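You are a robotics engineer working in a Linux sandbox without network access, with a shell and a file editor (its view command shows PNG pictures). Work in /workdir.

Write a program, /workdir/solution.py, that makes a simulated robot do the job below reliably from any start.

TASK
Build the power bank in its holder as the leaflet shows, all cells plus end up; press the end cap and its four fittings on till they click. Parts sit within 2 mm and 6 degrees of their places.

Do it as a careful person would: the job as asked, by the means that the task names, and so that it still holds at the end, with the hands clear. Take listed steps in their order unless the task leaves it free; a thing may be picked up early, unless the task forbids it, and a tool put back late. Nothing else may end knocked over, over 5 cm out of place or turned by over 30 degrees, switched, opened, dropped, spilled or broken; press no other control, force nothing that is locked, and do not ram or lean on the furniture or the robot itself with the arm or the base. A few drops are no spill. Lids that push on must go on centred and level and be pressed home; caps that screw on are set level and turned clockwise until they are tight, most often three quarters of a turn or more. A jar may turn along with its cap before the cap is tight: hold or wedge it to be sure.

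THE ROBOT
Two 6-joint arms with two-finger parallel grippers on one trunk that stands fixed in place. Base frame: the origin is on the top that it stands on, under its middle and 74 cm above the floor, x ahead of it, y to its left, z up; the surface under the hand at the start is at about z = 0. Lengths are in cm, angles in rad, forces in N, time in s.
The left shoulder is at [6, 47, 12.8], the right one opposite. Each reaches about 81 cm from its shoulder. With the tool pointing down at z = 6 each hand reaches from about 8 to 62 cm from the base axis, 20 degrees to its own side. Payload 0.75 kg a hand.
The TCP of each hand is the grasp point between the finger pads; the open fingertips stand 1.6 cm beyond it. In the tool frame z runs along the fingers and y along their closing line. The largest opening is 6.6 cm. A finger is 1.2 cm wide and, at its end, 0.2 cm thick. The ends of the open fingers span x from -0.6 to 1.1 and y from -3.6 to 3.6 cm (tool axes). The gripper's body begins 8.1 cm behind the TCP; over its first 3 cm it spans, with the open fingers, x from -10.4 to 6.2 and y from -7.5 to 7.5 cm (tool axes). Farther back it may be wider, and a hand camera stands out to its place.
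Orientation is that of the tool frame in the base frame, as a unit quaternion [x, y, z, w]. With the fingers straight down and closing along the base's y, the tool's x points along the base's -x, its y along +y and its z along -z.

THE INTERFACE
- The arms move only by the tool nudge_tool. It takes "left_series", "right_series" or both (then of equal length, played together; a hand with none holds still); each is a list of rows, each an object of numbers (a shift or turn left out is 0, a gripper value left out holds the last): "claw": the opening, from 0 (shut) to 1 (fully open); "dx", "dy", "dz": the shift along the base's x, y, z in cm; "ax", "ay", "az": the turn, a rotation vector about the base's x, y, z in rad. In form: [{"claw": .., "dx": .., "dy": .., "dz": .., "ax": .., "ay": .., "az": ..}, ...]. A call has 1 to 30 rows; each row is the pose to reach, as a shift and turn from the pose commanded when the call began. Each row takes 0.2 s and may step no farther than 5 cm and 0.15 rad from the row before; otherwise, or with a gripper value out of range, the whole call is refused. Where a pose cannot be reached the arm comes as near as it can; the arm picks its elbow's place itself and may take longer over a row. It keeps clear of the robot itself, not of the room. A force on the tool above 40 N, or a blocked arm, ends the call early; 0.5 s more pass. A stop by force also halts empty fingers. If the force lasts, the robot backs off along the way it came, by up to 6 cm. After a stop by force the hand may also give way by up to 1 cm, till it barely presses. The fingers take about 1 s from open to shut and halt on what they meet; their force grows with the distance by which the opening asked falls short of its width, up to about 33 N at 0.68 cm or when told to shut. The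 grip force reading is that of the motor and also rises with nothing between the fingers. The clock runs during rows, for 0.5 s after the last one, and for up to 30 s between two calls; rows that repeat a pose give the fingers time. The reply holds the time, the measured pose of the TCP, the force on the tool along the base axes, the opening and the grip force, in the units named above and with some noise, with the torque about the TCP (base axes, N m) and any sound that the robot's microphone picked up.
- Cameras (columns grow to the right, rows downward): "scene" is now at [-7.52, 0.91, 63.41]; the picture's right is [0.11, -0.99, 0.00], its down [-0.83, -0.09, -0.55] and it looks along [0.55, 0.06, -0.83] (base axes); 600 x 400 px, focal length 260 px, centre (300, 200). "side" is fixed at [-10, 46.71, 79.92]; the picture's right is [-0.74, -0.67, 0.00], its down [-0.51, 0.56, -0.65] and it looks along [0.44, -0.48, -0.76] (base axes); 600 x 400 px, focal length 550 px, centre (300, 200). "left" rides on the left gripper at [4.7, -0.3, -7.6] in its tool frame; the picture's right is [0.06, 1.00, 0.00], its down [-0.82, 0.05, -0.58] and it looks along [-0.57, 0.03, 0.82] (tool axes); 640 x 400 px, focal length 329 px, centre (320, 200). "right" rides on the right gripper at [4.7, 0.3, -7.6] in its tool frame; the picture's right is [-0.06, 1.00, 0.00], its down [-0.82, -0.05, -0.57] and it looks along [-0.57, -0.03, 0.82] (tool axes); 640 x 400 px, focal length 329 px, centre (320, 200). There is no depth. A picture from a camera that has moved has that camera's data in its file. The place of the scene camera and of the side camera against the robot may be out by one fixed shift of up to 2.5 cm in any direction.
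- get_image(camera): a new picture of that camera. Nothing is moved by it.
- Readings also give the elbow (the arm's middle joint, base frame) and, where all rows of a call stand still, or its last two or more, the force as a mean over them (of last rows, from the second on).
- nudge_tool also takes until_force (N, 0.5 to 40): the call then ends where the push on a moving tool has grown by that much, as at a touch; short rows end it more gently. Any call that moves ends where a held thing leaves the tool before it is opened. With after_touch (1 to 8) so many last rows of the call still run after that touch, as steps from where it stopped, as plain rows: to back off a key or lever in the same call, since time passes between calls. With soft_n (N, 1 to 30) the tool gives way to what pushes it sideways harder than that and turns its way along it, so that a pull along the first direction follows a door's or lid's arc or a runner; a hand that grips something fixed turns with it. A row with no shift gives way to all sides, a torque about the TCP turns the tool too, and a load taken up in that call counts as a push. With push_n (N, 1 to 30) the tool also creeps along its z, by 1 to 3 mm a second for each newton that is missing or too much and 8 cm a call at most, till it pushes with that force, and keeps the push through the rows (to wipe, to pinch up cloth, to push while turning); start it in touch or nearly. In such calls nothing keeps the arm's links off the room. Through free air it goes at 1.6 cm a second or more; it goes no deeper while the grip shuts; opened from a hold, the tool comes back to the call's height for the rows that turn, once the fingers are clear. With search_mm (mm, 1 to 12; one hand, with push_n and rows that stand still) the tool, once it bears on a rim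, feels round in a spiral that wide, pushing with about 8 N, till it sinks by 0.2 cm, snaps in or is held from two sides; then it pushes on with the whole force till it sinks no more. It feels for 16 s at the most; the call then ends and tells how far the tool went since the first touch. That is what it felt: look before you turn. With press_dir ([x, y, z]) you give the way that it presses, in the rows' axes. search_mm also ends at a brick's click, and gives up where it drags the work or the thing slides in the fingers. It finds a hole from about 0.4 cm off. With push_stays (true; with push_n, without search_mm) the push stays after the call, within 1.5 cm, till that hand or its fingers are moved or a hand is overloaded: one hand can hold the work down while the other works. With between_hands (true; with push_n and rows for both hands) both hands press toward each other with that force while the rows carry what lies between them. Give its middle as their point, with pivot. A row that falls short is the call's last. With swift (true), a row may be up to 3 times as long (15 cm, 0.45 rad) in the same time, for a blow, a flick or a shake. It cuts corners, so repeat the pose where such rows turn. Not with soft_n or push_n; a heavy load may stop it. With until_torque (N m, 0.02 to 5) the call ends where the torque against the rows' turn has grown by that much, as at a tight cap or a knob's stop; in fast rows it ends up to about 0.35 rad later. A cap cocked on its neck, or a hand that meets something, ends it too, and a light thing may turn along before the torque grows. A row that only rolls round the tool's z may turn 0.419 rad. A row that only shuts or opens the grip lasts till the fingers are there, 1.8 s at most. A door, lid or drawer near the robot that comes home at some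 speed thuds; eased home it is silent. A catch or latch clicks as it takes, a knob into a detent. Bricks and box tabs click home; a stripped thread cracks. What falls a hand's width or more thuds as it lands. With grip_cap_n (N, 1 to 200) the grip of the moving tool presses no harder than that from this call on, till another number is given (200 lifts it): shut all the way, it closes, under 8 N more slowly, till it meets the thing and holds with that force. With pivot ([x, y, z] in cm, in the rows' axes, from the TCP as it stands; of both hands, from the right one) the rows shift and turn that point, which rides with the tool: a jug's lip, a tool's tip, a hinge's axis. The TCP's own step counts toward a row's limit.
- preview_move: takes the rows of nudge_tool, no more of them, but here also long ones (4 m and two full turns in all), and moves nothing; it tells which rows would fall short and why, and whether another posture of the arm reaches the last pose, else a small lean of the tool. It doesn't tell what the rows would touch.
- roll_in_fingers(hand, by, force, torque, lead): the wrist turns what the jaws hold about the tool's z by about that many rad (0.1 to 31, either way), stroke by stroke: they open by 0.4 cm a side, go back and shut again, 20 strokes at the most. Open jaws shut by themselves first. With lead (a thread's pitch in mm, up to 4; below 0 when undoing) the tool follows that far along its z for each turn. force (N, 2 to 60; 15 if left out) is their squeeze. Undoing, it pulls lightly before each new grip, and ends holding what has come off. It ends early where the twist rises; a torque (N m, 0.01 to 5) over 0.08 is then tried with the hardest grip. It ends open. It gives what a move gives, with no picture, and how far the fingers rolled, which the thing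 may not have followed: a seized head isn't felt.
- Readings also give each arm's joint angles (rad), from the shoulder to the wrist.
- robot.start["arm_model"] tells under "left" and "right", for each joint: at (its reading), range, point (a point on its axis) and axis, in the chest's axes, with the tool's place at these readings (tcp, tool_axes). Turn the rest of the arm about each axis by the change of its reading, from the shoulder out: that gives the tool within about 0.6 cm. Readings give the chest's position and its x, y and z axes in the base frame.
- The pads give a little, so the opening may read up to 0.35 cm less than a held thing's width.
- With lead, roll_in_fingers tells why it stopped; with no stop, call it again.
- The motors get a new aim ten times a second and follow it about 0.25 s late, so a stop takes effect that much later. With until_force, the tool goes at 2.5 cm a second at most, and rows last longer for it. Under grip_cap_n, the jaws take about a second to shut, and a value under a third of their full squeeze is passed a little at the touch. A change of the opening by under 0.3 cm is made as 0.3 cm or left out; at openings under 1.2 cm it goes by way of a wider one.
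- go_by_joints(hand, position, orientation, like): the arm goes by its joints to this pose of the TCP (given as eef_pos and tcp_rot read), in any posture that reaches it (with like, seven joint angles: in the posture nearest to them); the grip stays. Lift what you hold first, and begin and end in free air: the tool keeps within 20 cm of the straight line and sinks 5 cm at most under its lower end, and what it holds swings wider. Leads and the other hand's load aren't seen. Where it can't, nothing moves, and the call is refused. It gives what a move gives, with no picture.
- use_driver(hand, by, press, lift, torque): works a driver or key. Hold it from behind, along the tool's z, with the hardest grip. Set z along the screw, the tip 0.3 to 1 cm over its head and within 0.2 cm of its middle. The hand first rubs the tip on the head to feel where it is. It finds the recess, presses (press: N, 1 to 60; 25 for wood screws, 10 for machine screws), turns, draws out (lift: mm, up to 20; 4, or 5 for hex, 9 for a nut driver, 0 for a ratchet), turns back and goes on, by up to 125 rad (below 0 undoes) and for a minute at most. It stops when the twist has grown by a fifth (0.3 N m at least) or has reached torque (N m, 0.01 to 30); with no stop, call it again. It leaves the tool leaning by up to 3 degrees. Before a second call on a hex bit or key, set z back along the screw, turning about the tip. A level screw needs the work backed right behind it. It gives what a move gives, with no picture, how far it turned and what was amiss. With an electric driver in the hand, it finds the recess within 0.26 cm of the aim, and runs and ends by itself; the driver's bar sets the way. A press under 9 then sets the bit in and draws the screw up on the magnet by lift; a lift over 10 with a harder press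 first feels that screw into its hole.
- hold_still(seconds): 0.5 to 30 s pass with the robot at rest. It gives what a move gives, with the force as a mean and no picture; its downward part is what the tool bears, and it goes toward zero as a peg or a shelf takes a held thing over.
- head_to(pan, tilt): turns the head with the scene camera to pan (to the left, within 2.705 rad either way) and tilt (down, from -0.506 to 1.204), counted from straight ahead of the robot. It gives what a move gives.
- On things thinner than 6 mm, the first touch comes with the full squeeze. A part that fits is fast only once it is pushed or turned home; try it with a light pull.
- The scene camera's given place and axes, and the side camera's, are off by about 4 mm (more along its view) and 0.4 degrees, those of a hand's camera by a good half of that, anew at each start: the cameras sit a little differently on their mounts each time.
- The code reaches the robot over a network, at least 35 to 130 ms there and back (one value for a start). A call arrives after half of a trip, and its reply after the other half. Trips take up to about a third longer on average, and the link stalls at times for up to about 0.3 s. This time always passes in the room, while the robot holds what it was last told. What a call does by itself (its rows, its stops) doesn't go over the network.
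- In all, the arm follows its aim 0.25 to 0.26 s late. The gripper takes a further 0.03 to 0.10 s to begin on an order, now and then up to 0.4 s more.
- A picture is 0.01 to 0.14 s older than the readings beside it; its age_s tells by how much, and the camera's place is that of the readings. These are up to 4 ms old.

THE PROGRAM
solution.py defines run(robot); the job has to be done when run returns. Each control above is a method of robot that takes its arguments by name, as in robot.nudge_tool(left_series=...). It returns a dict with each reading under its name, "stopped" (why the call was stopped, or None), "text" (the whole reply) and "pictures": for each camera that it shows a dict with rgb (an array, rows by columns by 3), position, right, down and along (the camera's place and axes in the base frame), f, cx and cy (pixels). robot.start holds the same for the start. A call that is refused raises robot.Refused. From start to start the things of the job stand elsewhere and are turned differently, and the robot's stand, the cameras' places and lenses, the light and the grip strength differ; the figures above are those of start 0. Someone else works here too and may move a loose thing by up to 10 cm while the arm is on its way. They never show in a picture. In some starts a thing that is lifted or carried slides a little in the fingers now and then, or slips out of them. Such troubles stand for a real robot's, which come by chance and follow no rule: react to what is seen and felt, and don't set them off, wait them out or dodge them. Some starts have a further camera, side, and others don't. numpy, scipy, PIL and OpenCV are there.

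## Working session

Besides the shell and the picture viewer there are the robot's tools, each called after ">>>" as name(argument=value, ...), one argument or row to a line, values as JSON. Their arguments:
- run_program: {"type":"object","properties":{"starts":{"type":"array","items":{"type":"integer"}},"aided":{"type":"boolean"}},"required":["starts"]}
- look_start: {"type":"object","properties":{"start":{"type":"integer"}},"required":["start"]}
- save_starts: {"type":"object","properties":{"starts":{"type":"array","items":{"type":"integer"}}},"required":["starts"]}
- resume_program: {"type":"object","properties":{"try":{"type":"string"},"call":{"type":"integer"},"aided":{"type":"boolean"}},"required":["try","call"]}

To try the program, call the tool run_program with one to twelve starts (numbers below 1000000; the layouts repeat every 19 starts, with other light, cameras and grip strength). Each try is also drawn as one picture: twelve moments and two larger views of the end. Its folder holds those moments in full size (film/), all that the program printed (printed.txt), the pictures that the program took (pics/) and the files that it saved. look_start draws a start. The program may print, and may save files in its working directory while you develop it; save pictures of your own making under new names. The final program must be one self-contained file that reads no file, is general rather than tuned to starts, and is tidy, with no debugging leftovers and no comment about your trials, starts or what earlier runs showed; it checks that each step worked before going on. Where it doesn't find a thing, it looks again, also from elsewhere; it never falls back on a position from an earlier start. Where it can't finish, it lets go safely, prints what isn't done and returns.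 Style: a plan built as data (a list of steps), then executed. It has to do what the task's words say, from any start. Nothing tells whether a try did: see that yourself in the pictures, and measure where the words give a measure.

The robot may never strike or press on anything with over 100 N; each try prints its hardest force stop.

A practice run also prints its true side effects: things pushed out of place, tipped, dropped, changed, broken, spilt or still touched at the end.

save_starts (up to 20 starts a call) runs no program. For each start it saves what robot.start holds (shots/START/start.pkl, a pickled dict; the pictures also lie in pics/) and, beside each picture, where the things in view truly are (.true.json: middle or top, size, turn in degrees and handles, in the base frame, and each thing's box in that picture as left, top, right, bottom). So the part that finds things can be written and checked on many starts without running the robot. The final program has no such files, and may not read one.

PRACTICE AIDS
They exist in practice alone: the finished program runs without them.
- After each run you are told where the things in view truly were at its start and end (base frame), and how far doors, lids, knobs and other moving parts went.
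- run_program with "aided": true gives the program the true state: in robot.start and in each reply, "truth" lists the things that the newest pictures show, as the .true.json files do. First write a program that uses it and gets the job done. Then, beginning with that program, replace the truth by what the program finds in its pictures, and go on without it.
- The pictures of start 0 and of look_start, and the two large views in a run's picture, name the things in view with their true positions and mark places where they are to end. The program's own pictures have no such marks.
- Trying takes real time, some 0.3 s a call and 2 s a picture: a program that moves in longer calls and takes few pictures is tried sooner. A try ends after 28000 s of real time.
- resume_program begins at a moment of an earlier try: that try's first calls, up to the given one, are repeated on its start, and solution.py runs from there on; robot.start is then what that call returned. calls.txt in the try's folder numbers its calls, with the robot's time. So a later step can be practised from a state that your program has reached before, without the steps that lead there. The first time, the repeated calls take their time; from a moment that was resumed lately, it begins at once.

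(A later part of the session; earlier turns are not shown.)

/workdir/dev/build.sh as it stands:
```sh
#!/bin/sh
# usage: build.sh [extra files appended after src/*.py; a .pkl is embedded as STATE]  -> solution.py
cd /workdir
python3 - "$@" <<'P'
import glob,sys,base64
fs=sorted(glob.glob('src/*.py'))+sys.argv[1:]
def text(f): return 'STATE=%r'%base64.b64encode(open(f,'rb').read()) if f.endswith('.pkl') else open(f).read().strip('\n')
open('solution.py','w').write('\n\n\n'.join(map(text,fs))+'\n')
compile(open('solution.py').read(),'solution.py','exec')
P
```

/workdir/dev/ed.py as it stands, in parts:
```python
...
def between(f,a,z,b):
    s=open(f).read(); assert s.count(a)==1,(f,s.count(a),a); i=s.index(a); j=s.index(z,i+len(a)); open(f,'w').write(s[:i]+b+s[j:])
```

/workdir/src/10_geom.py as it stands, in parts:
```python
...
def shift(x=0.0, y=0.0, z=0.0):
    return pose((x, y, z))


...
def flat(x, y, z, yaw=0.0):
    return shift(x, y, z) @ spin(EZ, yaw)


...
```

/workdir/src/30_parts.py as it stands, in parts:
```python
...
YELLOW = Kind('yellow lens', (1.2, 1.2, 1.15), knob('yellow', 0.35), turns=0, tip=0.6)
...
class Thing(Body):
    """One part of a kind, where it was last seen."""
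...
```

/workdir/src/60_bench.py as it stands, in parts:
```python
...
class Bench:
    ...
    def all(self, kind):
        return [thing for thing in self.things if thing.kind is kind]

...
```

```bash
cd /workdir && cat src/60_bench.py src/80_skills.py src/90_plan.py
```

```text
# ---------------------------------------------------------------- the bench: what is where, and how the arms get there

def facing(rot, point, seen_at):
    """The tool's pose, turned as `rot`, that has the point at these tool coordinates."""
    return pose(point - rot[:3, :3] @ seen_at, rot[:3, :3])


class Bench:
    def __init__(self, robot):
        self.robot = robot
        self.arms = [Arm(robot, side) for side in ('left', 'right')]
        self.things = list(POLE)

    def all(self, kind):
        return [thing for thing in self.things if thing.kind is kind]

    def one(self, kind):
        return self.all(kind)[0]

    def others(self, *these):
        return [thing for thing in self.things if thing not in these]

    # -- moving

    def fits(self, arm, T, width, *ignored, load=None):
        """The room that the arm has at pose T; less than none if it is out of reach."""
        q = arm.chain.posture(T)
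        return -9.0 if q is None else room(arm, q, width, self.others(arm.held, *ignored), load)

    def viewpoint(self, arm, T, point, seen_at):
        """A free pose, turned much as T, that has the point near these tool coordinates; None if there is none."""
        outward = np.cross(unit((point - arm.chain.shoulder) * (1, 1, 0)), EZ)
        for farther in (0, 2, 4, 7):
            for lean in (0, 8, 16, -8, 25):
                look = facing(spin(outward, lean * DEG) @ T, point, np.add(seen_at, (-0.5 * farther, 0, farther)))
                if self.fits(arm, look, arm.full) > 1.0:
                    return look
        return None

    def look_at(self, arm, T, point, seen_at):
        """A picture of the point, taken with the hand open."""
        look = self.viewpoint(arm, T, point, seen_at)
        if look is None:
            raise Trouble('the %s hand cannot get a view' % arm.side)
        self.travel(arm, look, arm.full)
        return arm.view()

    def travel(self, arm, T, width=None, rest=2):
        for other in self.arms:
            if other is not arm and np.linalg.norm(other.T[:3, 3] - self.home(other)[:3, 3]) > 6:
                self.go(other, self.home(other), other.full, 0)
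        self.go(arm, T, width, rest)

    def go(self, arm, T, width, rest):
        goal = arm.chain.posture(T)
        for _ in range(3):
            path = goal is not None and route(arm, goal, max(width or 0, arm.width), self.others(arm.held))
            if not path:
                raise Trouble('the %s arm has no free way' % arm.side)
            if width is not None:
                rest = max(rest, int(abs(width - arm.width) + 1) - len(path))
            if arm.follow(path, width, rest):
                return
        raise Trouble('the %s arm was stopped: %s' % (arm.side, arm.reply['stopped']))

    @staticmethod
    def home(arm):
        return tool_pose(arm.chain.shoulder * (1, 0.9, 0) + (18, 0, 24), 0)

    # -- measuring

    def locate(self, views, things, cm, deg, slide=0):
        """Fits the things, as one, to the views.  Returns how well the last view agrees with that."""
        lead, view = things[0], views[-1]
        if slide:
            edges = [e for e in (Edges(view, thing, self.things) for thing in things) if len(e)]
            if not edges:
                return 0.0
            point = apply(edges[0].body.T, edges[0].p.mean(0))
            jump = pose(view.on_level(view.project(point) + best_slide(edges, slide)[0], point[2]) - point)
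            for thing in things:
                thing.T = jump @ thing.T
        turns = np.broadcast_to(deg, 3) * (1, 1, lead.kind.turns > 0)
        frees = [Free(things, pose(lead.middle, lead.T[:3, :3]), spread(cm, turns))]
        frees += [Free([v], v.T, spread(0.008, 0.04)) for v in views]
        poses = [v.T for v in views]
        edges = refine([(v, thing) for v in views for thing in things], frees, self.things,
                       (8, 6, 4, 3, 2, 2) if slide else (4, 3, 2, 2))
        last = edges[-len(things):]
        count = sum(len(e) for e in last)
        agreement = sum(e.agreement() * len(e) for e in last) / count if count > 10 else 0.0
        for v, T in zip(views, poses):
            v.T = T
        return agreement

    def calibrate(self, arm, first):
        """Looks at the holder from several sides and fits the errors of the arm's readings and of its camera's mount."""
        holder, base, chain, mount = self.one(HOLDER), self.one(BASE), arm.chain, arm.mount
        guess = holder.T
        ahead = np.arctan2(*(holder.pos - chain.shoulder)[1::-1])
        inward = np.sign(chain.shoulder[1])
        unsure = np.r_[chain.UNSURE, [0.25] * 3, [0.3 * DEG] * 3, np.array([2, 2, 0.1]) * (1 if first else 1e-4)]
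        x, shots = np.zeros(len(unsure)), []

        def unpack(x):
            return x[:16], mount @ step6(x[16:22]), guess @ flat(x[22], x[23], 0, x[24])

        def misfit(x):
            errors, camera, place = unpack(x)
            found = [weight @ log6(inv(seen) @ inv(place) @ chain.bent(q, errors)[0] @ camera) for q, seen, weight, _ in shots]
            return np.concatenate(found + [shot[3].misfit(camera) * 0.7 for shot in shots[2:]] + [x / unsure])

        for heading, lean, height, width in ((0, 8, 11, 6.6), (50, 0, 10, 6.6), (100, -10, 10, 5.2), (-40, 10, 10, 6.6),
                                             (-85, -10, 10, 4), (0, 35, 10, 6.6), (-25, 20, 15, 2.5), (10, 12, 20, 1)):
            aim = np.array([4.7 - (height + 7.6) * np.tan((21 if width > 4.5 else 14) * DEG), 0, height])
            options = [raised(facing(tool_pose((0, 0, 0), ahead + heading * DEG * inward, (lean + more) * DEG), base.middle, aim), up)
                       for up in (0, 2, 4) for more in (0, 8 if abs(heading) < 90 else -8)]
            T = next((T for T in options if self.fits(arm, T, arm.full) > 1.5), None)
            if T is None:
                continue
            self.travel(arm, T, width, rest=3)
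            view = arm.view()
            du, dv = best_slide([Edges(view, thing, self.things) for thing in (holder, base)], 12 if len(shots) > 1 else 50)[0] / view.f
            view.T = view.T @ step6(np.array([0, 0, 0, dv, -du, 0]))
            free, play = Free([view], view.T, spread(1, 3)), Free([base], base.T, spread((0.03, 0.03, 0), (0, 0, 0.2)))
            edges = refine([(view, holder), (view, base)], [free, play], self.things, (12, 9, 6, 4, 3, 2))
            if edges[0].agreement() < 0.6:
                continue
            weight = np.linalg.inv(np.linalg.cholesky(free.cov + spread(0.008, 0.03)))
            shots.append((arm.q, inv(holder.T) @ view.T, weight, view.hand))
            for shot in shots[2:]:
                shot[3].measure(arm.mount, 9 if len(shots) < 6 else 4)
            x = least_squares(misfit, x, x_scale=unsure, loss='soft_l1', f_scale=1.5, max_nfev=12).x
            chain.errors, arm.mount, holder.T = unpack(x)
            base.T = raised(holder.T, 0.8)
        if len(shots) < 5:
            raise Trouble('the %s hand could not see the holder well enough' % arm.side)
# ---------------------------------------------------------------- picking and placing

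PAD = np.array([0.42, 0.0, 1.1])
TIPS = Fingers.RIM[1:3]
LOOKS = (-3.5, 2.5, 9.0), (-2.5, -2.0, 6.5)


def grasp(kind, heading, lean):
    """The tool's pose in the frame of the part that it grips."""
    rot = tool_pose((0, 0, 0), heading, lean)
    tips, pad = apply(rot, TIPS), apply(rot, PAD)
    return pose((-pad[0], -pad[1], kind.tip - tips[:, 2].min())) @ rot


@dataclass
class Move:
    """How a thing is carried: `hold` is the tool's pose in the thing's frame, `heading` the tool's at the goal."""
    arm: Arm
    thing: Thing
    hold: np.ndarray
    heading: float
    span: float
    gap: float


class Builder(Bench):

    def support(self, step):
        return [thing for kind in step.on for thing in self.all(kind) if thing.built]

    def choose(self, things, goal):
        """The best way to bring one of the things to the goal."""
        best, best_score = None, -np.inf
        for thing in things:
            kind = thing.kind
            for arm in self.arms:
                away = 0.0 if goal[:3, 0] @ (goal[:3, 3] - arm.chain.shoulder) > 0 else np.pi
                turns = np.arange(kind.turns or 12) * 2 * np.pi / (kind.turns or 12)
                for rank, lean in enumerate(kind.leans):
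                    at_goal = goal @ grasp(kind, away, lean * DEG)
                    q = arm.chain.posture(raised(at_goal, 4.5))
                    if q is None or self.fits(arm, at_goal, kind.size[1], *self.things[2:]) < 0:
                        continue
                    for turn in turns:
                        hold = grasp(kind, away + turn, lean * DEG)
                        T = thing.T @ hold
                        p = arm.chain.posture(T)
                        if p is None or arm.chain.posture(raised(T, 3.5)) is None:
                            continue
                        for gap in (1.4, 0.7):
                            space = room(arm, p, kind.size[1] + gap, self.others(thing, *self.all(MAT)))
                            score = (min(space, 0.8) * 3 + gap - 0.4 * rank + 4 * min(q[2], 0.9) + 3 * min(p[2], 0.9)
                                     - 0.5 * abs(p[5] + 0.3) - 2 * max(p[4] - 1.9, 0))
                            if space > -0.05 and score > best_score:
                                best, best_score = Move(arm, thing, hold, away, kind.size[1], gap), score
        return best

    @staticmethod
    def lower(arm, T, point, heights, tolerance, radius):
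        """Comes down in steps to the last height over T, and starts anew until all that lies within
        `radius` of the point is close to its plumb line."""
        for attempt in range(5):
            if attempt:
                arm.follow(arm.line(raised(T, heights[0] + 0.9), 0.6))
                arm.follow(arm.line(raised(T, heights[0] + 0.4), 0.6))
            error = arm.error(T, point)
            for k, height in enumerate(heights):
                askew = max(abs(error[5]) * radius / 0.02, np.linalg.norm(error[3:]) / (0.55 * DEG)) > 1
                error = arm.steer(raised(T, height), point, k == 0 or askew and k < len(heights) - 1, 1 if k < 2 else 0.7)
            if np.hypot(error[0], abs(error[1])) + radius * abs(error[5]) < tolerance * (1 + 0.2 * attempt):
                return

    def pick(self, move):
        arm, thing = move.arm, move.thing
        views = []
        for k, seen_at in enumerate(LOOKS):
            T = thing.T @ move.hold
            views.append(self.look_at(arm, T, apply(T, PAD), seen_at))
            if self.locate(views, [thing], (0.5, 0.5, 0.06), (0.5, 0.5, 6), slide=(25, 0)[k]) < 0.45:
                raise Trouble('the %s is not where it was' % thing.kind.name)
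        T = thing.T @ move.hold
        self.travel(arm, raised(T, 3.4), move.span + move.gap, rest=0)
        arm.follow(arm.line(raised(T, 2.3), 0.6), rest=1)
        views.append(arm.view())
        if self.locate(views, [thing], (0.3, 0.3, 0.06), (0.5, 0.5, 3)) < 0.45:
            raise Trouble('the %s is not where it was' % thing.kind.name)
        T = thing.T @ move.hold
        self.lower(arm, T, PAD, (1.7, 1.0, 0.45), 0.13, 1.0)
        arm.steer(T, PAD, gain=0.7)
        before = thing.T
        arm.jaws(0)
        if abs(arm.width - move.span + 0.15) > 0.4:
            raise Trouble('the fingers missed the %s' % thing.kind.name)
        grip = inv(arm.T) @ before
        grip[1, 3] -= apply(grip, apply(move.hold, PAD) * (1, 0, 1))[1]
        arm.held, arm.grip = thing, grip
        arm.follow(arm.line(raised(arm.T, 4.0), 0.8), rest=2)
        self.check_grip(arm, arm.view())

    def check_grip(self, arm, view):
        """Measures how the thing sits in the fingers.  Returns how far it has slid since the last look."""
        thing, about = arm.held, arm.T @ pose(PAD)
        before = thing.T

        def fit(T, cm, deg):
            thing.T = T
            free = Free([thing], about, spread((cm, 0.02, cm), (0.4, deg, 0.4)))
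            return refine([(view, thing)], [free], self.things, (6, 4, 3, 2))[0].agreement(), thing.T

        agreement, T = fit(before, 0.1, 2.5)
        if agreement < 0.8:
            thing.T = before
            slid = motions(about, np.arange(-1.05, 1.1, 0.15), 0, np.arange(-0.6, 1.7, 0.15), 0, np.arange(-20, 21, 2) * DEG, 0)
            for guess in best_few(Edges(view, thing, self.things), slid @ before, 2.5, 5):
                agreement, T = max((agreement + 0.02, T), fit(guess, 0.3, 5), key=lambda found: found[0])
        thing.T, arm.grip = T, inv(arm.T) @ T
        if agreement < 0.5:
            raise Trouble('the %s has slipped in the fingers' % thing.kind.name)
        return np.linalg.norm(apply(T, thing.outline()) - apply(before, thing.outline()), axis=1).max()

    @staticmethod
    def tool_for(move, goal):
        """The tool's pose that brings the held thing to the goal, in the turn of it that suits the hand."""
        grip, turns = move.arm.grip, move.thing.kind.turns
        off = move.heading + np.pi / 2 - np.arctan2(grip[1, 1], grip[1, 0])
        if turns:
            off -= wrap(off, 2 * np.pi / turns)
        return goal @ spin(EZ, off) @ inv(grip)

    def aim(self, move, step):
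        """Measures the held thing against its place from both sides.  Returns the tool's goal."""
        arm = move.arm
        support, views = self.support(step), []

        def target():
            return self.tool_for(move, support[0].T @ shift(*step.at))

        top = max(t.pos[2] + t.kind.size[2] for t in self.things if t.built)
        clear = max(top - support[0].pos[2] - step.at[2] + 1.2, step.depth + 2.0)
        for back, aside in ((4.0, 3.5), (2.0, -3.5)):
            T = target()
            options = [raised(pose(unit(T[:3, 0] * (1, 1, 0)) * (back + more) + T[:3, 1] * aside * part) @ T, clear)
                       for more, part in ((0, 1), (2, 1), (2, 0.6))]
            T = next((T for T in options if self.fits(arm, T, arm.width, load=apply(arm.grip, arm.held.outline())) > 0.8), None)
            if T is None:
                continue
            self.travel(arm, T)
            views.append(arm.view())
            self.check_grip(arm, views[-1])
            self.locate(views, support, 0.1, (0.05, 0.05, 0.4))
        T, beside = target(), pose(support[0].T[:3, :3] @ (step.beside, 0, 0))
        self.travel(arm, raised(beside @ T, clear), rest=0)
        arm.follow(arm.line(raised(beside @ T, step.depth + 2.0), 0.7))
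        return T
# ---------------------------------------------------------------- the plan

@dataclass
class Step:
    """A part goes to `at` in the frame of the first of the parts `on`, guided over the last `depth` of its way down."""
    kind: Kind
    on: tuple
    at: tuple
    depth: float
    click: bool = False
    beside: float = 0.0


PLAN = [*[Step(CELL, (BASE,), (x, 0, 0.4), 2.0, beside=-0.4) for x in BORES[::-1]],
        Step(SPACER, (BASE, CELL), (0, 0, 6.2), 0.7),
        Step(STRIP, (SPACER,), (0, 0, 0.82), 0.55),
        Step(BOARD, (SPACER, STRIP), (0, 0, 1.12), 0.3),
        Step(GAUGE, (BOARD,), (WINDOW, 0, 0.16), 0.25),
        Step(SLEEVE, (SPACER, BOARD, GAUGE), (0, 0, -5.0), 6.4),
        Step(CAP, (SLEEVE,), (0, 0, 6.95), 0.2, True),
        Step(RED, (CAP,), (BUTTON, 0, 0.45), 0.55, True),
        Step(YELLOW, (CAP,), (LENS, 0, 0.45), 0.55, True),
        *[Step(COVER, (CAP,), (x, 0, 0.45), 0.55, True) for x in PORTS]]
```

```bash
cd /workdir && cat dev/hooks.py dev/x_lib.py dev/x_r.py dev/x_t1.py dev/ed.py dev/ov.py dev/off.py
```

```text
import pickle, time, traceback
np.set_printoptions(precision=2,suppress=True,linewidth=200)
LOG=open('log.txt','w'); MOVES=open('moves.pkl','wb'); PICS=[]; T0=time.time(); NCALL=[0]
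def log(*a):
    LOG.write(' '.join(str(x) for x in a)+'\n'); LOG.flush()
def v6(g): return '%s mm %s deg'%(np.round(g[:3]*10,1),np.round(g[3:]/DEG,1))
def draw(view,edges,name):
    z=2; im=(np.clip(view.rgb[:,:,::-1],0,1)**.7*255).astype(np.uint8); im=cv2.resize(im,None,fx=z,fy=z,interpolation=cv2.INTER_CUBIC)
    for e in edges:
        if not len(e): continue
        e.measure(2.0); uv=e.project()[0]; err=e.misfit()[0]
        for p,r,s in zip(uv,err,e.sure):
            q=(p+.5)*z-.5
            cv2.circle(im,(int(q[0]*16),int(q[1]*16)),16,(0,255,0) if s>0 and abs(r)<.6 else (0,255,255) if s>0 and abs(r)<1.2 else (0,0,255),-1,cv2.LINE_AA,4)
    cv2.imwrite(name,cv2.rotate(im,cv2.ROTATE_180),[1,85])
_send=Arm.send
def send(self,rows,width=None,**how):
    q0=self.q; r=_send(self,rows,width,**how); NCALL[0]+=1; o=self.reply
    pickle.dump((NCALL[0],self.side,np.array(rows),q0,self.q,torques(self),self.chain.bent(q0)[1],o['t'],bool(o['stopped']),how),MOVES); MOVES.flush()
    extra={k:v for k,v in o.items() if not k.startswith(('left','right','chest','head','text','pictures','truth')) and k!='t' and v}
    if extra or how: log('   call',NCALL[0],how,extra,'F',o[self.side+'_force'])
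    return r
Arm.send=send
_view=Arm.view
BENCH=[None]; LAST=[None]
def flush(v=None):
    if v is not None: draw(v,v.drawn,'o%04d.jpg'%v.n)
def view(self):
    v=_view(self); NCALL[0]+=1; v.n=NCALL[0]; v.side=self.side; v.drawn=[]; b=BENCH[0]
    pickle.dump(dict(png=cv2.imencode('.png',np.round(v.rgb*255).astype(np.uint8))[1],T=v.T,f=v.f,mount=self.mount,width=self.width,tool=self.T,side=self.side,
        held=b.things.index(self.held) if self.held else None,things=[(t.kind.name,t.kind.size,t.T,t.built) for t in b.things]),open('v%04d.pkl'%v.n,'wb'))
    return v
Arm.view=view
_init=Bench.__init__
def init(self,robot): _init(self,robot); BENCH[0]=self
Bench.__init__=init
_refine=refine
def refine(pairs,*a,**k):
    e=_refine(pairs,*a,**k); v=pairs[-1][0]
    if hasattr(v,'n'): v.drawn=[x for x in v.drawn if not any(x.body is y.body for y in e)]+[x for x in e if x.view is v]
    return e
def torques(a):
    J=a.chain.nominal(a.q)[1]; return J.T@np.r_[np.array(a.reply[a.side+'_force'])/100,a.reply[a.side+'_moment']]
_steer=Arm.steer
def steer(self,T,point,turning=False,gain=1.):
    r=_steer(self,T,point,turning,gain); log('   creep',NCALL[0],'T' if turning else ' ','z %.2f'%T[2,3],'err',v6(-r),'F',self.reply[self.side+'_force']); return r
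Arm.steer=steer
_locate=Bench.locate
def locate(self,views,things,*a,**k):
    T=things[0].T; r=_locate(self,views,things,*a,**k); flush(views[-1])
    log('  locate',views[-1].n,things[0].kind.name,'agree %.2f'%r,'moved',v6(gap6(T,things[0].T)),'at',things[0].pos,'tilt %.1f'%(tilt_of(things[0].T)/DEG)); return r
Bench.locate=locate
_cg=Builder.check_grip
def check_grip(self,arm,view,*a,**k):
    g=arm.grip; r=None
    try: r=_cg(self,arm,view,*a,**k)
    finally:
        e=Edges(view,arm.held,self.things); view.drawn=[x for x in view.drawn if x.body is not arm.held]+[e]; flush(view)
        log('  grip',view.n,'agree %.2f'%e.agreement(),'moved',v6(gap6(np.eye(4),pose(-PAD)@arm.grip@inv(g)@pose(PAD))),'w',arm.width,'slid %.2f'%(r or 0))
    return r
Builder.check_grip=check_grip
def save(b,name):
    pickle.dump(dict(things=[(t.kind.name,t.T,t.built) for t in b.things[2:]],arms=[(a.chain.errors,a.mount,a.slack,a.full) for a in b.arms],n=NCALL[0]),open(name,'wb'))
def from_truth(b,robot):
    seen={}
    for t in robot.start['truth']: seen[(t['name'],tuple(t['centre']))]=t
    for t in robot.get_image(camera='scene')['truth']: seen[(t['name'],tuple(t['centre']))]=t
    NCALL[0]+=1
    for t in seen.values():
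        for k,n in ((CELL,'purple cell'),(SPACER,'spacer'),(STRIP,'strip'),(BOARD,'board'),(GAUGE,'gauge'),(SLEEVE,'sleeve'),(CAP,'end cap'),(RED,'red'),(YELLOW,'yellow'),(COVER,'cover')):
            if n in t['name']: b.things.append(Thing(k,flat(*t['centre'],t['yaw']*DEG)@spin(EX,t.get('tilt',0)*DEG)@shift(z=-k.size[2]/2)))
    hx,hy=b.one(CAP).pos[:2]+(-7.5,20); Y=-np.pi/2
    b.things+=[Thing(HOLDER,flat(hx,hy,.3,Y)),Thing(BASE,flat(hx,hy,1.1,Y)),Thing(MAT,flat(hx+5.5,hy,0,Y)),Thing(RACK,flat(hx-1,hy+17.5,.3,Y)),
        Thing(Kind('leaflet',(42,1,29.7),[]),flat(hx+22.5,hy,0,Y)@spin(EX,-27*DEG))]
    b.one(BASE).built=True
KINDS={k.name:k for k in (MAT,RACK,HOLDER,BASE,CELL,SPACER,STRIP,BOARD,GAUGE,SLEEVE,CAP,RED,YELLOW,COVER)}
def save(b,name,**more):
    al=b.things
    pickle.dump(dict(things=[(t.kind.name,t.kind.size,t.T,t.built) for t in al[2:]],
        arms=[(a.chain.errors,a.mount,a.slack,a.full,al.index(a.held) if a.held else None,a.grip) for a in b.arms],
        model={k:START0[0][k] for k in ('arm_model',)},n=NCALL[0],**more),open(name,'wb'))
    log('SAVED',name,'call',NCALL[0])
START0=[None]
def restore(robot,cls=None):
    import base64
    s=pickle.loads(base64.b64decode(STATE)); st=robot.start
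    for k,v in s['model'].items(): st[k]=v
    pics=st.setdefault('pictures',{})
    n=0
    for side in ('left','right'):
        if side not in pics: pics[side]=robot.get_image(camera=side)['pictures'][side]; n+=1
    START0[0]=st
    b=(cls or Builder)(robot); NCALL[0]=s['n']+n
    for name,size,T,built in s['things']:
        t=Thing(KINDS.get(name) or Kind(name,size,[]),T); t.built=built and name!='holder'; b.things.append(t)
    for a,(e,m,sl,f,h,g) in zip(b.arms,s['arms']):
        a.chain.errors,a.mount,a.slack,a.full,a.grip=e,m,sl,f,g; a.held=None if h is None else b.things[h]
    return b,s
def fz(arm): return arm.reply[arm.side+'_force'][2]
def enter(b,arm,T,step,off=(0,0,0),to=0.1):
    """returns True if it went in"""
    T=pose(off)@T; foot=arm.grip[:3,3]; k=arm.held.kind
    b.lower(arm, raised(T, step.depth), foot,(1.4, 1.0, 0.7,0.45, 0.2), 0.06,k.size[0]/2*(k.turns>0))
    e0=-arm.error(T,foot); h=step.depth+0.2
    while h>to:
        h=max(to,h-(0.25 if h>step.depth-.7 else .6)); f=fz(arm)
        e=-arm.steer(raised(T,h),foot,gain=.5)
        if e[2]>0.14 and fz(arm)>8.5:
            log('  BLOCKED at %.2f'%(h+e[2]),'off',off,'err0',v6(e0),'F',fz(arm)); return False
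    log('  IN off',off,'err0',v6(e0),'now',v6(e)); return True
def capture(b,m,step,T,offs):
    arm=m.arm; sup=b.support(step)[0]
    for o in offs:
        off=sup.T[:3,:3]@(o[0],o[1],0)
        ok=enter(b,arm,T,step,off,to=max(0.0,step.depth-.6)); log('CAPTURE',step.kind.name,o,ok)
        arm.follow(arm.line(raised(pose(off)@T,step.depth+2.2),.6),rest=1)
        b.check_grip(arm,arm.view()); T=b.tool_for(m,sup.T@shift(*step.at))
    return T
def probe(b,m,step,T):
    arm=m.arm; f0=fz(arm)
    for k in range(14):
        arm.send([[0,0,-.15,0,0,0]]); f=fz(arm)
        log('   probe',NCALL[0],v6(-arm.error(T,arm.grip[:3,3])),'F',arm.reply[arm.side+'_force'],'w',arm.width)
        if k>=(12 if step.click else 2) or 'click' in arm.reply['text']: break
    log(arm.reply['text'][-300:] if 'click' in arm.reply['text'] else '')
    arm.send([[0,0,.2,0,0,0]])
def release(b,m,step,T):
    arm,thing=m.arm,m.thing; support=b.support(step)
    arm.held, thing.built = None, True
    arm.jaws(m.span + 0.8)
    arm.follow(arm.line(raised(arm.T, 3.0), 0.8))
    views=[]
    for s in LOOKS:
        views.append(b.look_at(arm,T,apply(T,PAD),s))
        b.locate(views, support, 0.05, (.05,.05,0.3)); b.locate(views, [thing], 0.3, 2)
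    log('RESULT',thing.kind.name,v6(log6(inv(support[0].T@shift(*step.at))@thing.T)))
    thing.T=flat(*thing.pos,yaw_of(support[0].T)+wrap(yaw_of(thing.T)-yaw_of(support[0].T),2*np.pi/(thing.kind.turns or 1e6)))
    if thing.kind is CELL: thing.T=support[0].T@shift(*step.at)
def start_step(b,i):
    step=PLAN[i]
    goal=b.support(step)[0].T@shift(*step.at)
    m=b.choose([t for t in b.all(step.kind) if not t.built and tilt_of(t.T)<.3],goal)
    log('STEP',i,step.kind.name,NCALL[0],m.arm.side,m.thing.pos,'gap',m.gap,'lean %.0f'%(180-tilt_of(m.hold)/DEG),'time %.0f cpu %.0f'%(time.time()-T0,time.process_time()))
    b.pick(m); return m
def do(b,i,offs=(),m=None):
    step=PLAN[i]; m=m or start_step(b,i)
    save(b,'a%d.pkl'%i,move=(m.arm.side,m.hold,m.heading,m.span,m.gap))
    for k in range(4):
        T=b.aim(m,step)
        if offs and k==0: T=capture(b,m,step,T,offs)
        if enter(b,m.arm,T,step): break
        m.arm.follow(m.arm.line(raised(T,step.depth+2),.6))
    else: raise Trouble('not in')
    probe(b,m,step,T); release(b,m,step,T); save(b,'s%d.pkl'%i)
def held_move(b,s):
    arm=[a for a in b.arms if a.side==s['move'][0]][0]; return Move(arm,arm.held,*s['move'][1:])
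def run(robot):
    b,s=restore(robot)
    b.one(HOLDER).T=level(b.one(HOLDER).T)
    base=Thing(BASE,raised(b.one(HOLDER).T,.8)); base.built=True; b.things.append(base)
    for c,x in zip(b.all(CELL),BORES): c.T=base.T@shift(x,0,.4)
    b.things=[t for t in b.things if t.kind.name!='leaflet']+[Thing(Kind('leaflet',(42,1,29.7),[]),flat(52.8,-1.5,0,-np.pi/2)@spin(EX,-27*DEG))]
    if not b.all(YELLOW): b.things.append(Thing(YELLOW,flat(*[t for t in __import__('json').load(open('/workdir/shots/18/pics/000_side.true.json'))['things'] if 'yellow' in t['name']][0]['centre'])@shift(z=-.57)))
    try:
        for i in range(6,16): do(b,i)
    except Exception:
        log(traceback.format_exc()); print('failed')
def run(robot):
    START0[0]=robot.start
    b=Builder(robot); from_truth(b,robot)
    try:
        for k,a in enumerate(b.arms):
            b.calibrate(a,k==0); log('calibrated',a.chain.errors[:6]/DEG,log6(a.mount),b.one(HOLDER).pos,time.time()-T0)
        save(b,'cal.pkl')
        do(b,0,[(.1,0),(-.1,0),(0,.1),(0,-.1),(.2,0),(-.2,0),(0,.2),(0,-.2),(0,.3)])
        for i in range(1,6): do(b,i)
    except Exception:
        log(traceback.format_exc()); print('failed')
def sub(f,a,b):
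    s=open(f).read(); assert s.count(a)==1,(f,s.count(a),a); open(f,'w').write(s.replace(a,b))
def tail(f,a,b):
    s=open(f).read(); assert s.count(a)==1,(f,s.count(a),a); open(f,'w').write(s[:s.index(a)]+b)
def between(f,a,z,b):
    s=open(f).read(); assert s.count(a)==1,(f,s.count(a),a); i=s.index(a); j=s.index(z,i+len(a)); open(f,'w').write(s[:i]+b+s[j:])
"""ov.py run n1[:cx,cy,w,h] n2 ... -> v/a.png : crops of overlays (coordinates in the 1280x800 overlay)"""
import sys,cv2
sys.path.insert(0,'/workdir/dev')
from sheet import sheet
import glob
run=glob.glob('/workdir/runs/%s*'%sys.argv[1])[0]; ims=[]; box=(640,400,1280,800); z=1; cols=2
for a in sys.argv[2:]:
    if a[0]=='z': z=float(a[1:]); continue
    if a[0]=='c': cols=int(a[1:]); continue
    if a[0]=='@': box=tuple(map(int,a[1:].split(','))); continue
    raw=a[0]=='r'; n=int(a.lstrip('r'))
    im=cv2.imread('%s/%s%04d.jpg'%(run,'r' if raw else 'o',n)); cx,cy,w,h=box
    im=im[max(cy-h//2,0):cy+h//2,max(cx-w//2,0):cx+w//2]; im=cv2.resize(im,None,fx=z,fy=z,interpolation=cv2.INTER_AREA if z<1 else cv2.INTER_CUBIC)
    cv2.putText(im,str(n),(4,16),0,.5,(0,255,255),1); ims.append(im)
sheet(ims,min(cols,len(ims)))
"""offline helpers: exec the src files, load stored views"""
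import glob,pickle,sys
sys.path.insert(0,'/workdir/dev')
for _f in sorted(glob.glob('/workdir/src/*.py')): exec(compile(open(_f).read(),_f,'exec'))
from sheet import sheet,crop
np.set_printoptions(precision=2,suppress=True,linewidth=200)
def kinds(): return {k.name:k for k in globals().values() if isinstance(k,Kind)}
def lv(run,n):
    d=pickle.load(open(glob.glob('/workdir/runs/%s*/v%04d.pkl'%(run,n))[0],'rb'))
    rgb=cv2.imdecode(d['png'],1); v=View(dict(rgb=rgb,f=d['f'],cx=rgb.shape[1]/2,cy=rgb.shape[0]/2,right=EX,down=EY,along=EZ,position=(0,0,0)),d['T'])
    if d['side']!='scene': v.hand=Fingers(v,d['mount'],d['width'])
    K=kinds(); th=[]
    for name,size,T,built in d['things']:
        t=Thing(K.get(name) or Kind(name,size,[]),T); t.built=built; th.append(t)
    v.things=th; v.held=None if d['held'] is None else th[d['held']]; v.tool=d['tool']; v.n=n; v.d=d
    return v
def numbers(run): return sorted(int(f[-8:-4]) for f in glob.glob('/workdir/runs/%s*/v*.pkl'%run))
def v6(g): return '%s mm %s deg'%(np.round(g[:3]*10,1),np.round(g[3:]/DEG,1))
def overlay(view,edges,z=2,rot=True,g=.7):
    im=(np.clip(view.rgb[:,:,::-1],0,1)**g*255).astype(np.uint8); im=cv2.resize(im,None,fx=z,fy=z,interpolation=cv2.INTER_CUBIC)
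    for e in edges:
        if not len(e): continue
        e.measure(2.0); uv=e.project()[0]; err=e.misfit()[0]
        for p,r,s in zip(uv,err,e.sure):
            q=(p+.5)*z-.5
            cv2.circle(im,(int(q[0]*16),int(q[1]*16)),16,(0,255,0) if s>0 and abs(r)<.6 else (0,255,255) if s>0 and abs(r)<1.2 else (0,0,255),-1,cv2.LINE_AA,4)
    return cv2.rotate(im,cv2.ROTATE_180) if rot else im
def around(view,im,point,w,h,z=2,rot=True):
    u,v=(view.project(point)+.5)*z
    if rot: u,v=im.shape[1]-u,im.shape[0]-v
    return cv2.getRectSubPix(im,(w,h),(float(u),float(v)))
```

```bash
cd /workdir && python3 - <<'P'
import sys; sys.path.insert(0,'dev')
from ed import *
between('dev/x_r.py',"    if not b.all(YELLOW)","\n    try:","    if not b.all(YELLOW): b.things.append(Thing(YELLOW,flat(12.3,-1.0,0.6)@shift(z=-.57)))")
P
cat dev/x_r.py; dev/build.sh dev/hooks.py dev/x_lib.py dev/x_r.py runs/018_start18/s5.pkl && echo ok
```

```text
def run(robot):
    b,s=restore(robot)
    b.one(HOLDER).T=level(b.one(HOLDER).T)
    base=Thing(BASE,raised(b.one(HOLDER).T,.8)); base.built=True; b.things.append(base)
    for c,x in zip(b.all(CELL),BORES): c.T=base.T@shift(x,0,.4)
    b.things=[t for t in b.things if t.kind.name!='leaflet']+[Thing(Kind('leaflet',(42,1,29.7),[]),flat(52.8,-1.5,0,-np.pi/2)@spin(EX,-27*DEG))]
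    if not b.all(YELLOW): b.things.append(Thing(YELLOW,flat(12.3,-1.0,0.6)@shift(z=-.57)))
    try:
        for i in range(6,16): do(b,i)
    except Exception:
        log(traceback.format_exc()); print('failed')
ok
```

>>> resume_program(
  try="018_start18",
  call=465,
)

```text
start 18: the program ran to its end; ended at 1000 s after 477 calls; force stops 0; side effects: none; picture: runs/021_start18/film.png
truly, at the start (base frame, cm): purple cell middle [22.5, 20.5, 3.6], turned -54.0 degrees; purple cell middle [12.7, 14.3, 3.3], turned 128.0 degrees; purple cell middle [17.1, -0.3, 3.3], turned 57.0 degrees; purple cell middle [47.6, 32.0, 3.6], turned -130.0 degrees; purple cell middle [32.0, 16.0, 3.9], turned -90.0 degrees; purple cell middle [32.0, 11.8, 3.9], turned -90.0 degrees; orange cell spacer middle [41.3, 29.6, 1.0], turned 81.0 degrees; contact strip middle [45.8, 23.5, 1.1], turned -92.0 degrees; green charge board middle [39.8, 7.5, 1.4], turned -88.0 degrees; charge gauge middle [45.8, 7.5, 1.3], turned -90.0 degrees; blue aluminium sleeve middle [49.0, -9.7, 3.8], turned 90.0 degrees; white end cap middle [37.8, -21.5, 1.5], turned -90.0 degrees; rubber port cover middle [20.9, -10.8, 0.6], turned -94.0 degrees; rubber port cover middle [22.1, 3.2, 0.9], turned -94.0 degrees; red power button middle [15.9, 6.9, 0.6], turned 95.0 degrees; power bank base middle [30.3, -1.5, 2.3], turned -90.0 degrees
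truly, at the end (base frame, cm): purple cell middle [30.4, 1.7, 4.7], turned -60.0 degrees; purple cell middle [30.5, 3.8, 4.7], turned 120.0 degrees; purple cell middle [30.5, -6.4, 4.7], turned 62.0 degrees; purple cell middle [30.5, -4.4, 4.7], turned 178.0 degrees; purple cell middle [30.5, -2.4, 4.7], turned -119.0 degrees; purple cell middle [30.5, -0.3, 4.7], turned -118.0 degrees; orange cell spacer middle [30.5, -1.3, 8.0], turned 90.0 degrees; green charge board middle [30.5, -1.3, 8.9], turned -90.0 degrees; charge gauge middle [30.5, -2.3, 9.0], turned -90.0 degrees; blue aluminium sleeve middle [30.5, -1.3, 6.0], turned 90.0 degrees; white end cap middle [30.5, -1.3, 9.9], turned -90.0 degrees; rubber port cover middle [30.5, 3.1, 10.6], turned -90.0 degrees; rubber port cover middle [22.1, 3.2, 0.9], turned -94.0 degrees; red power button middle [30.5, -4.6, 10.5], turned 89.0 degrees; yellow torch lens middle [30.5, -6.3, 10.5], turned -128.0 degrees; power bank base middle [30.5, -1.3, 2.3], turned -90.0 degrees
failed
```

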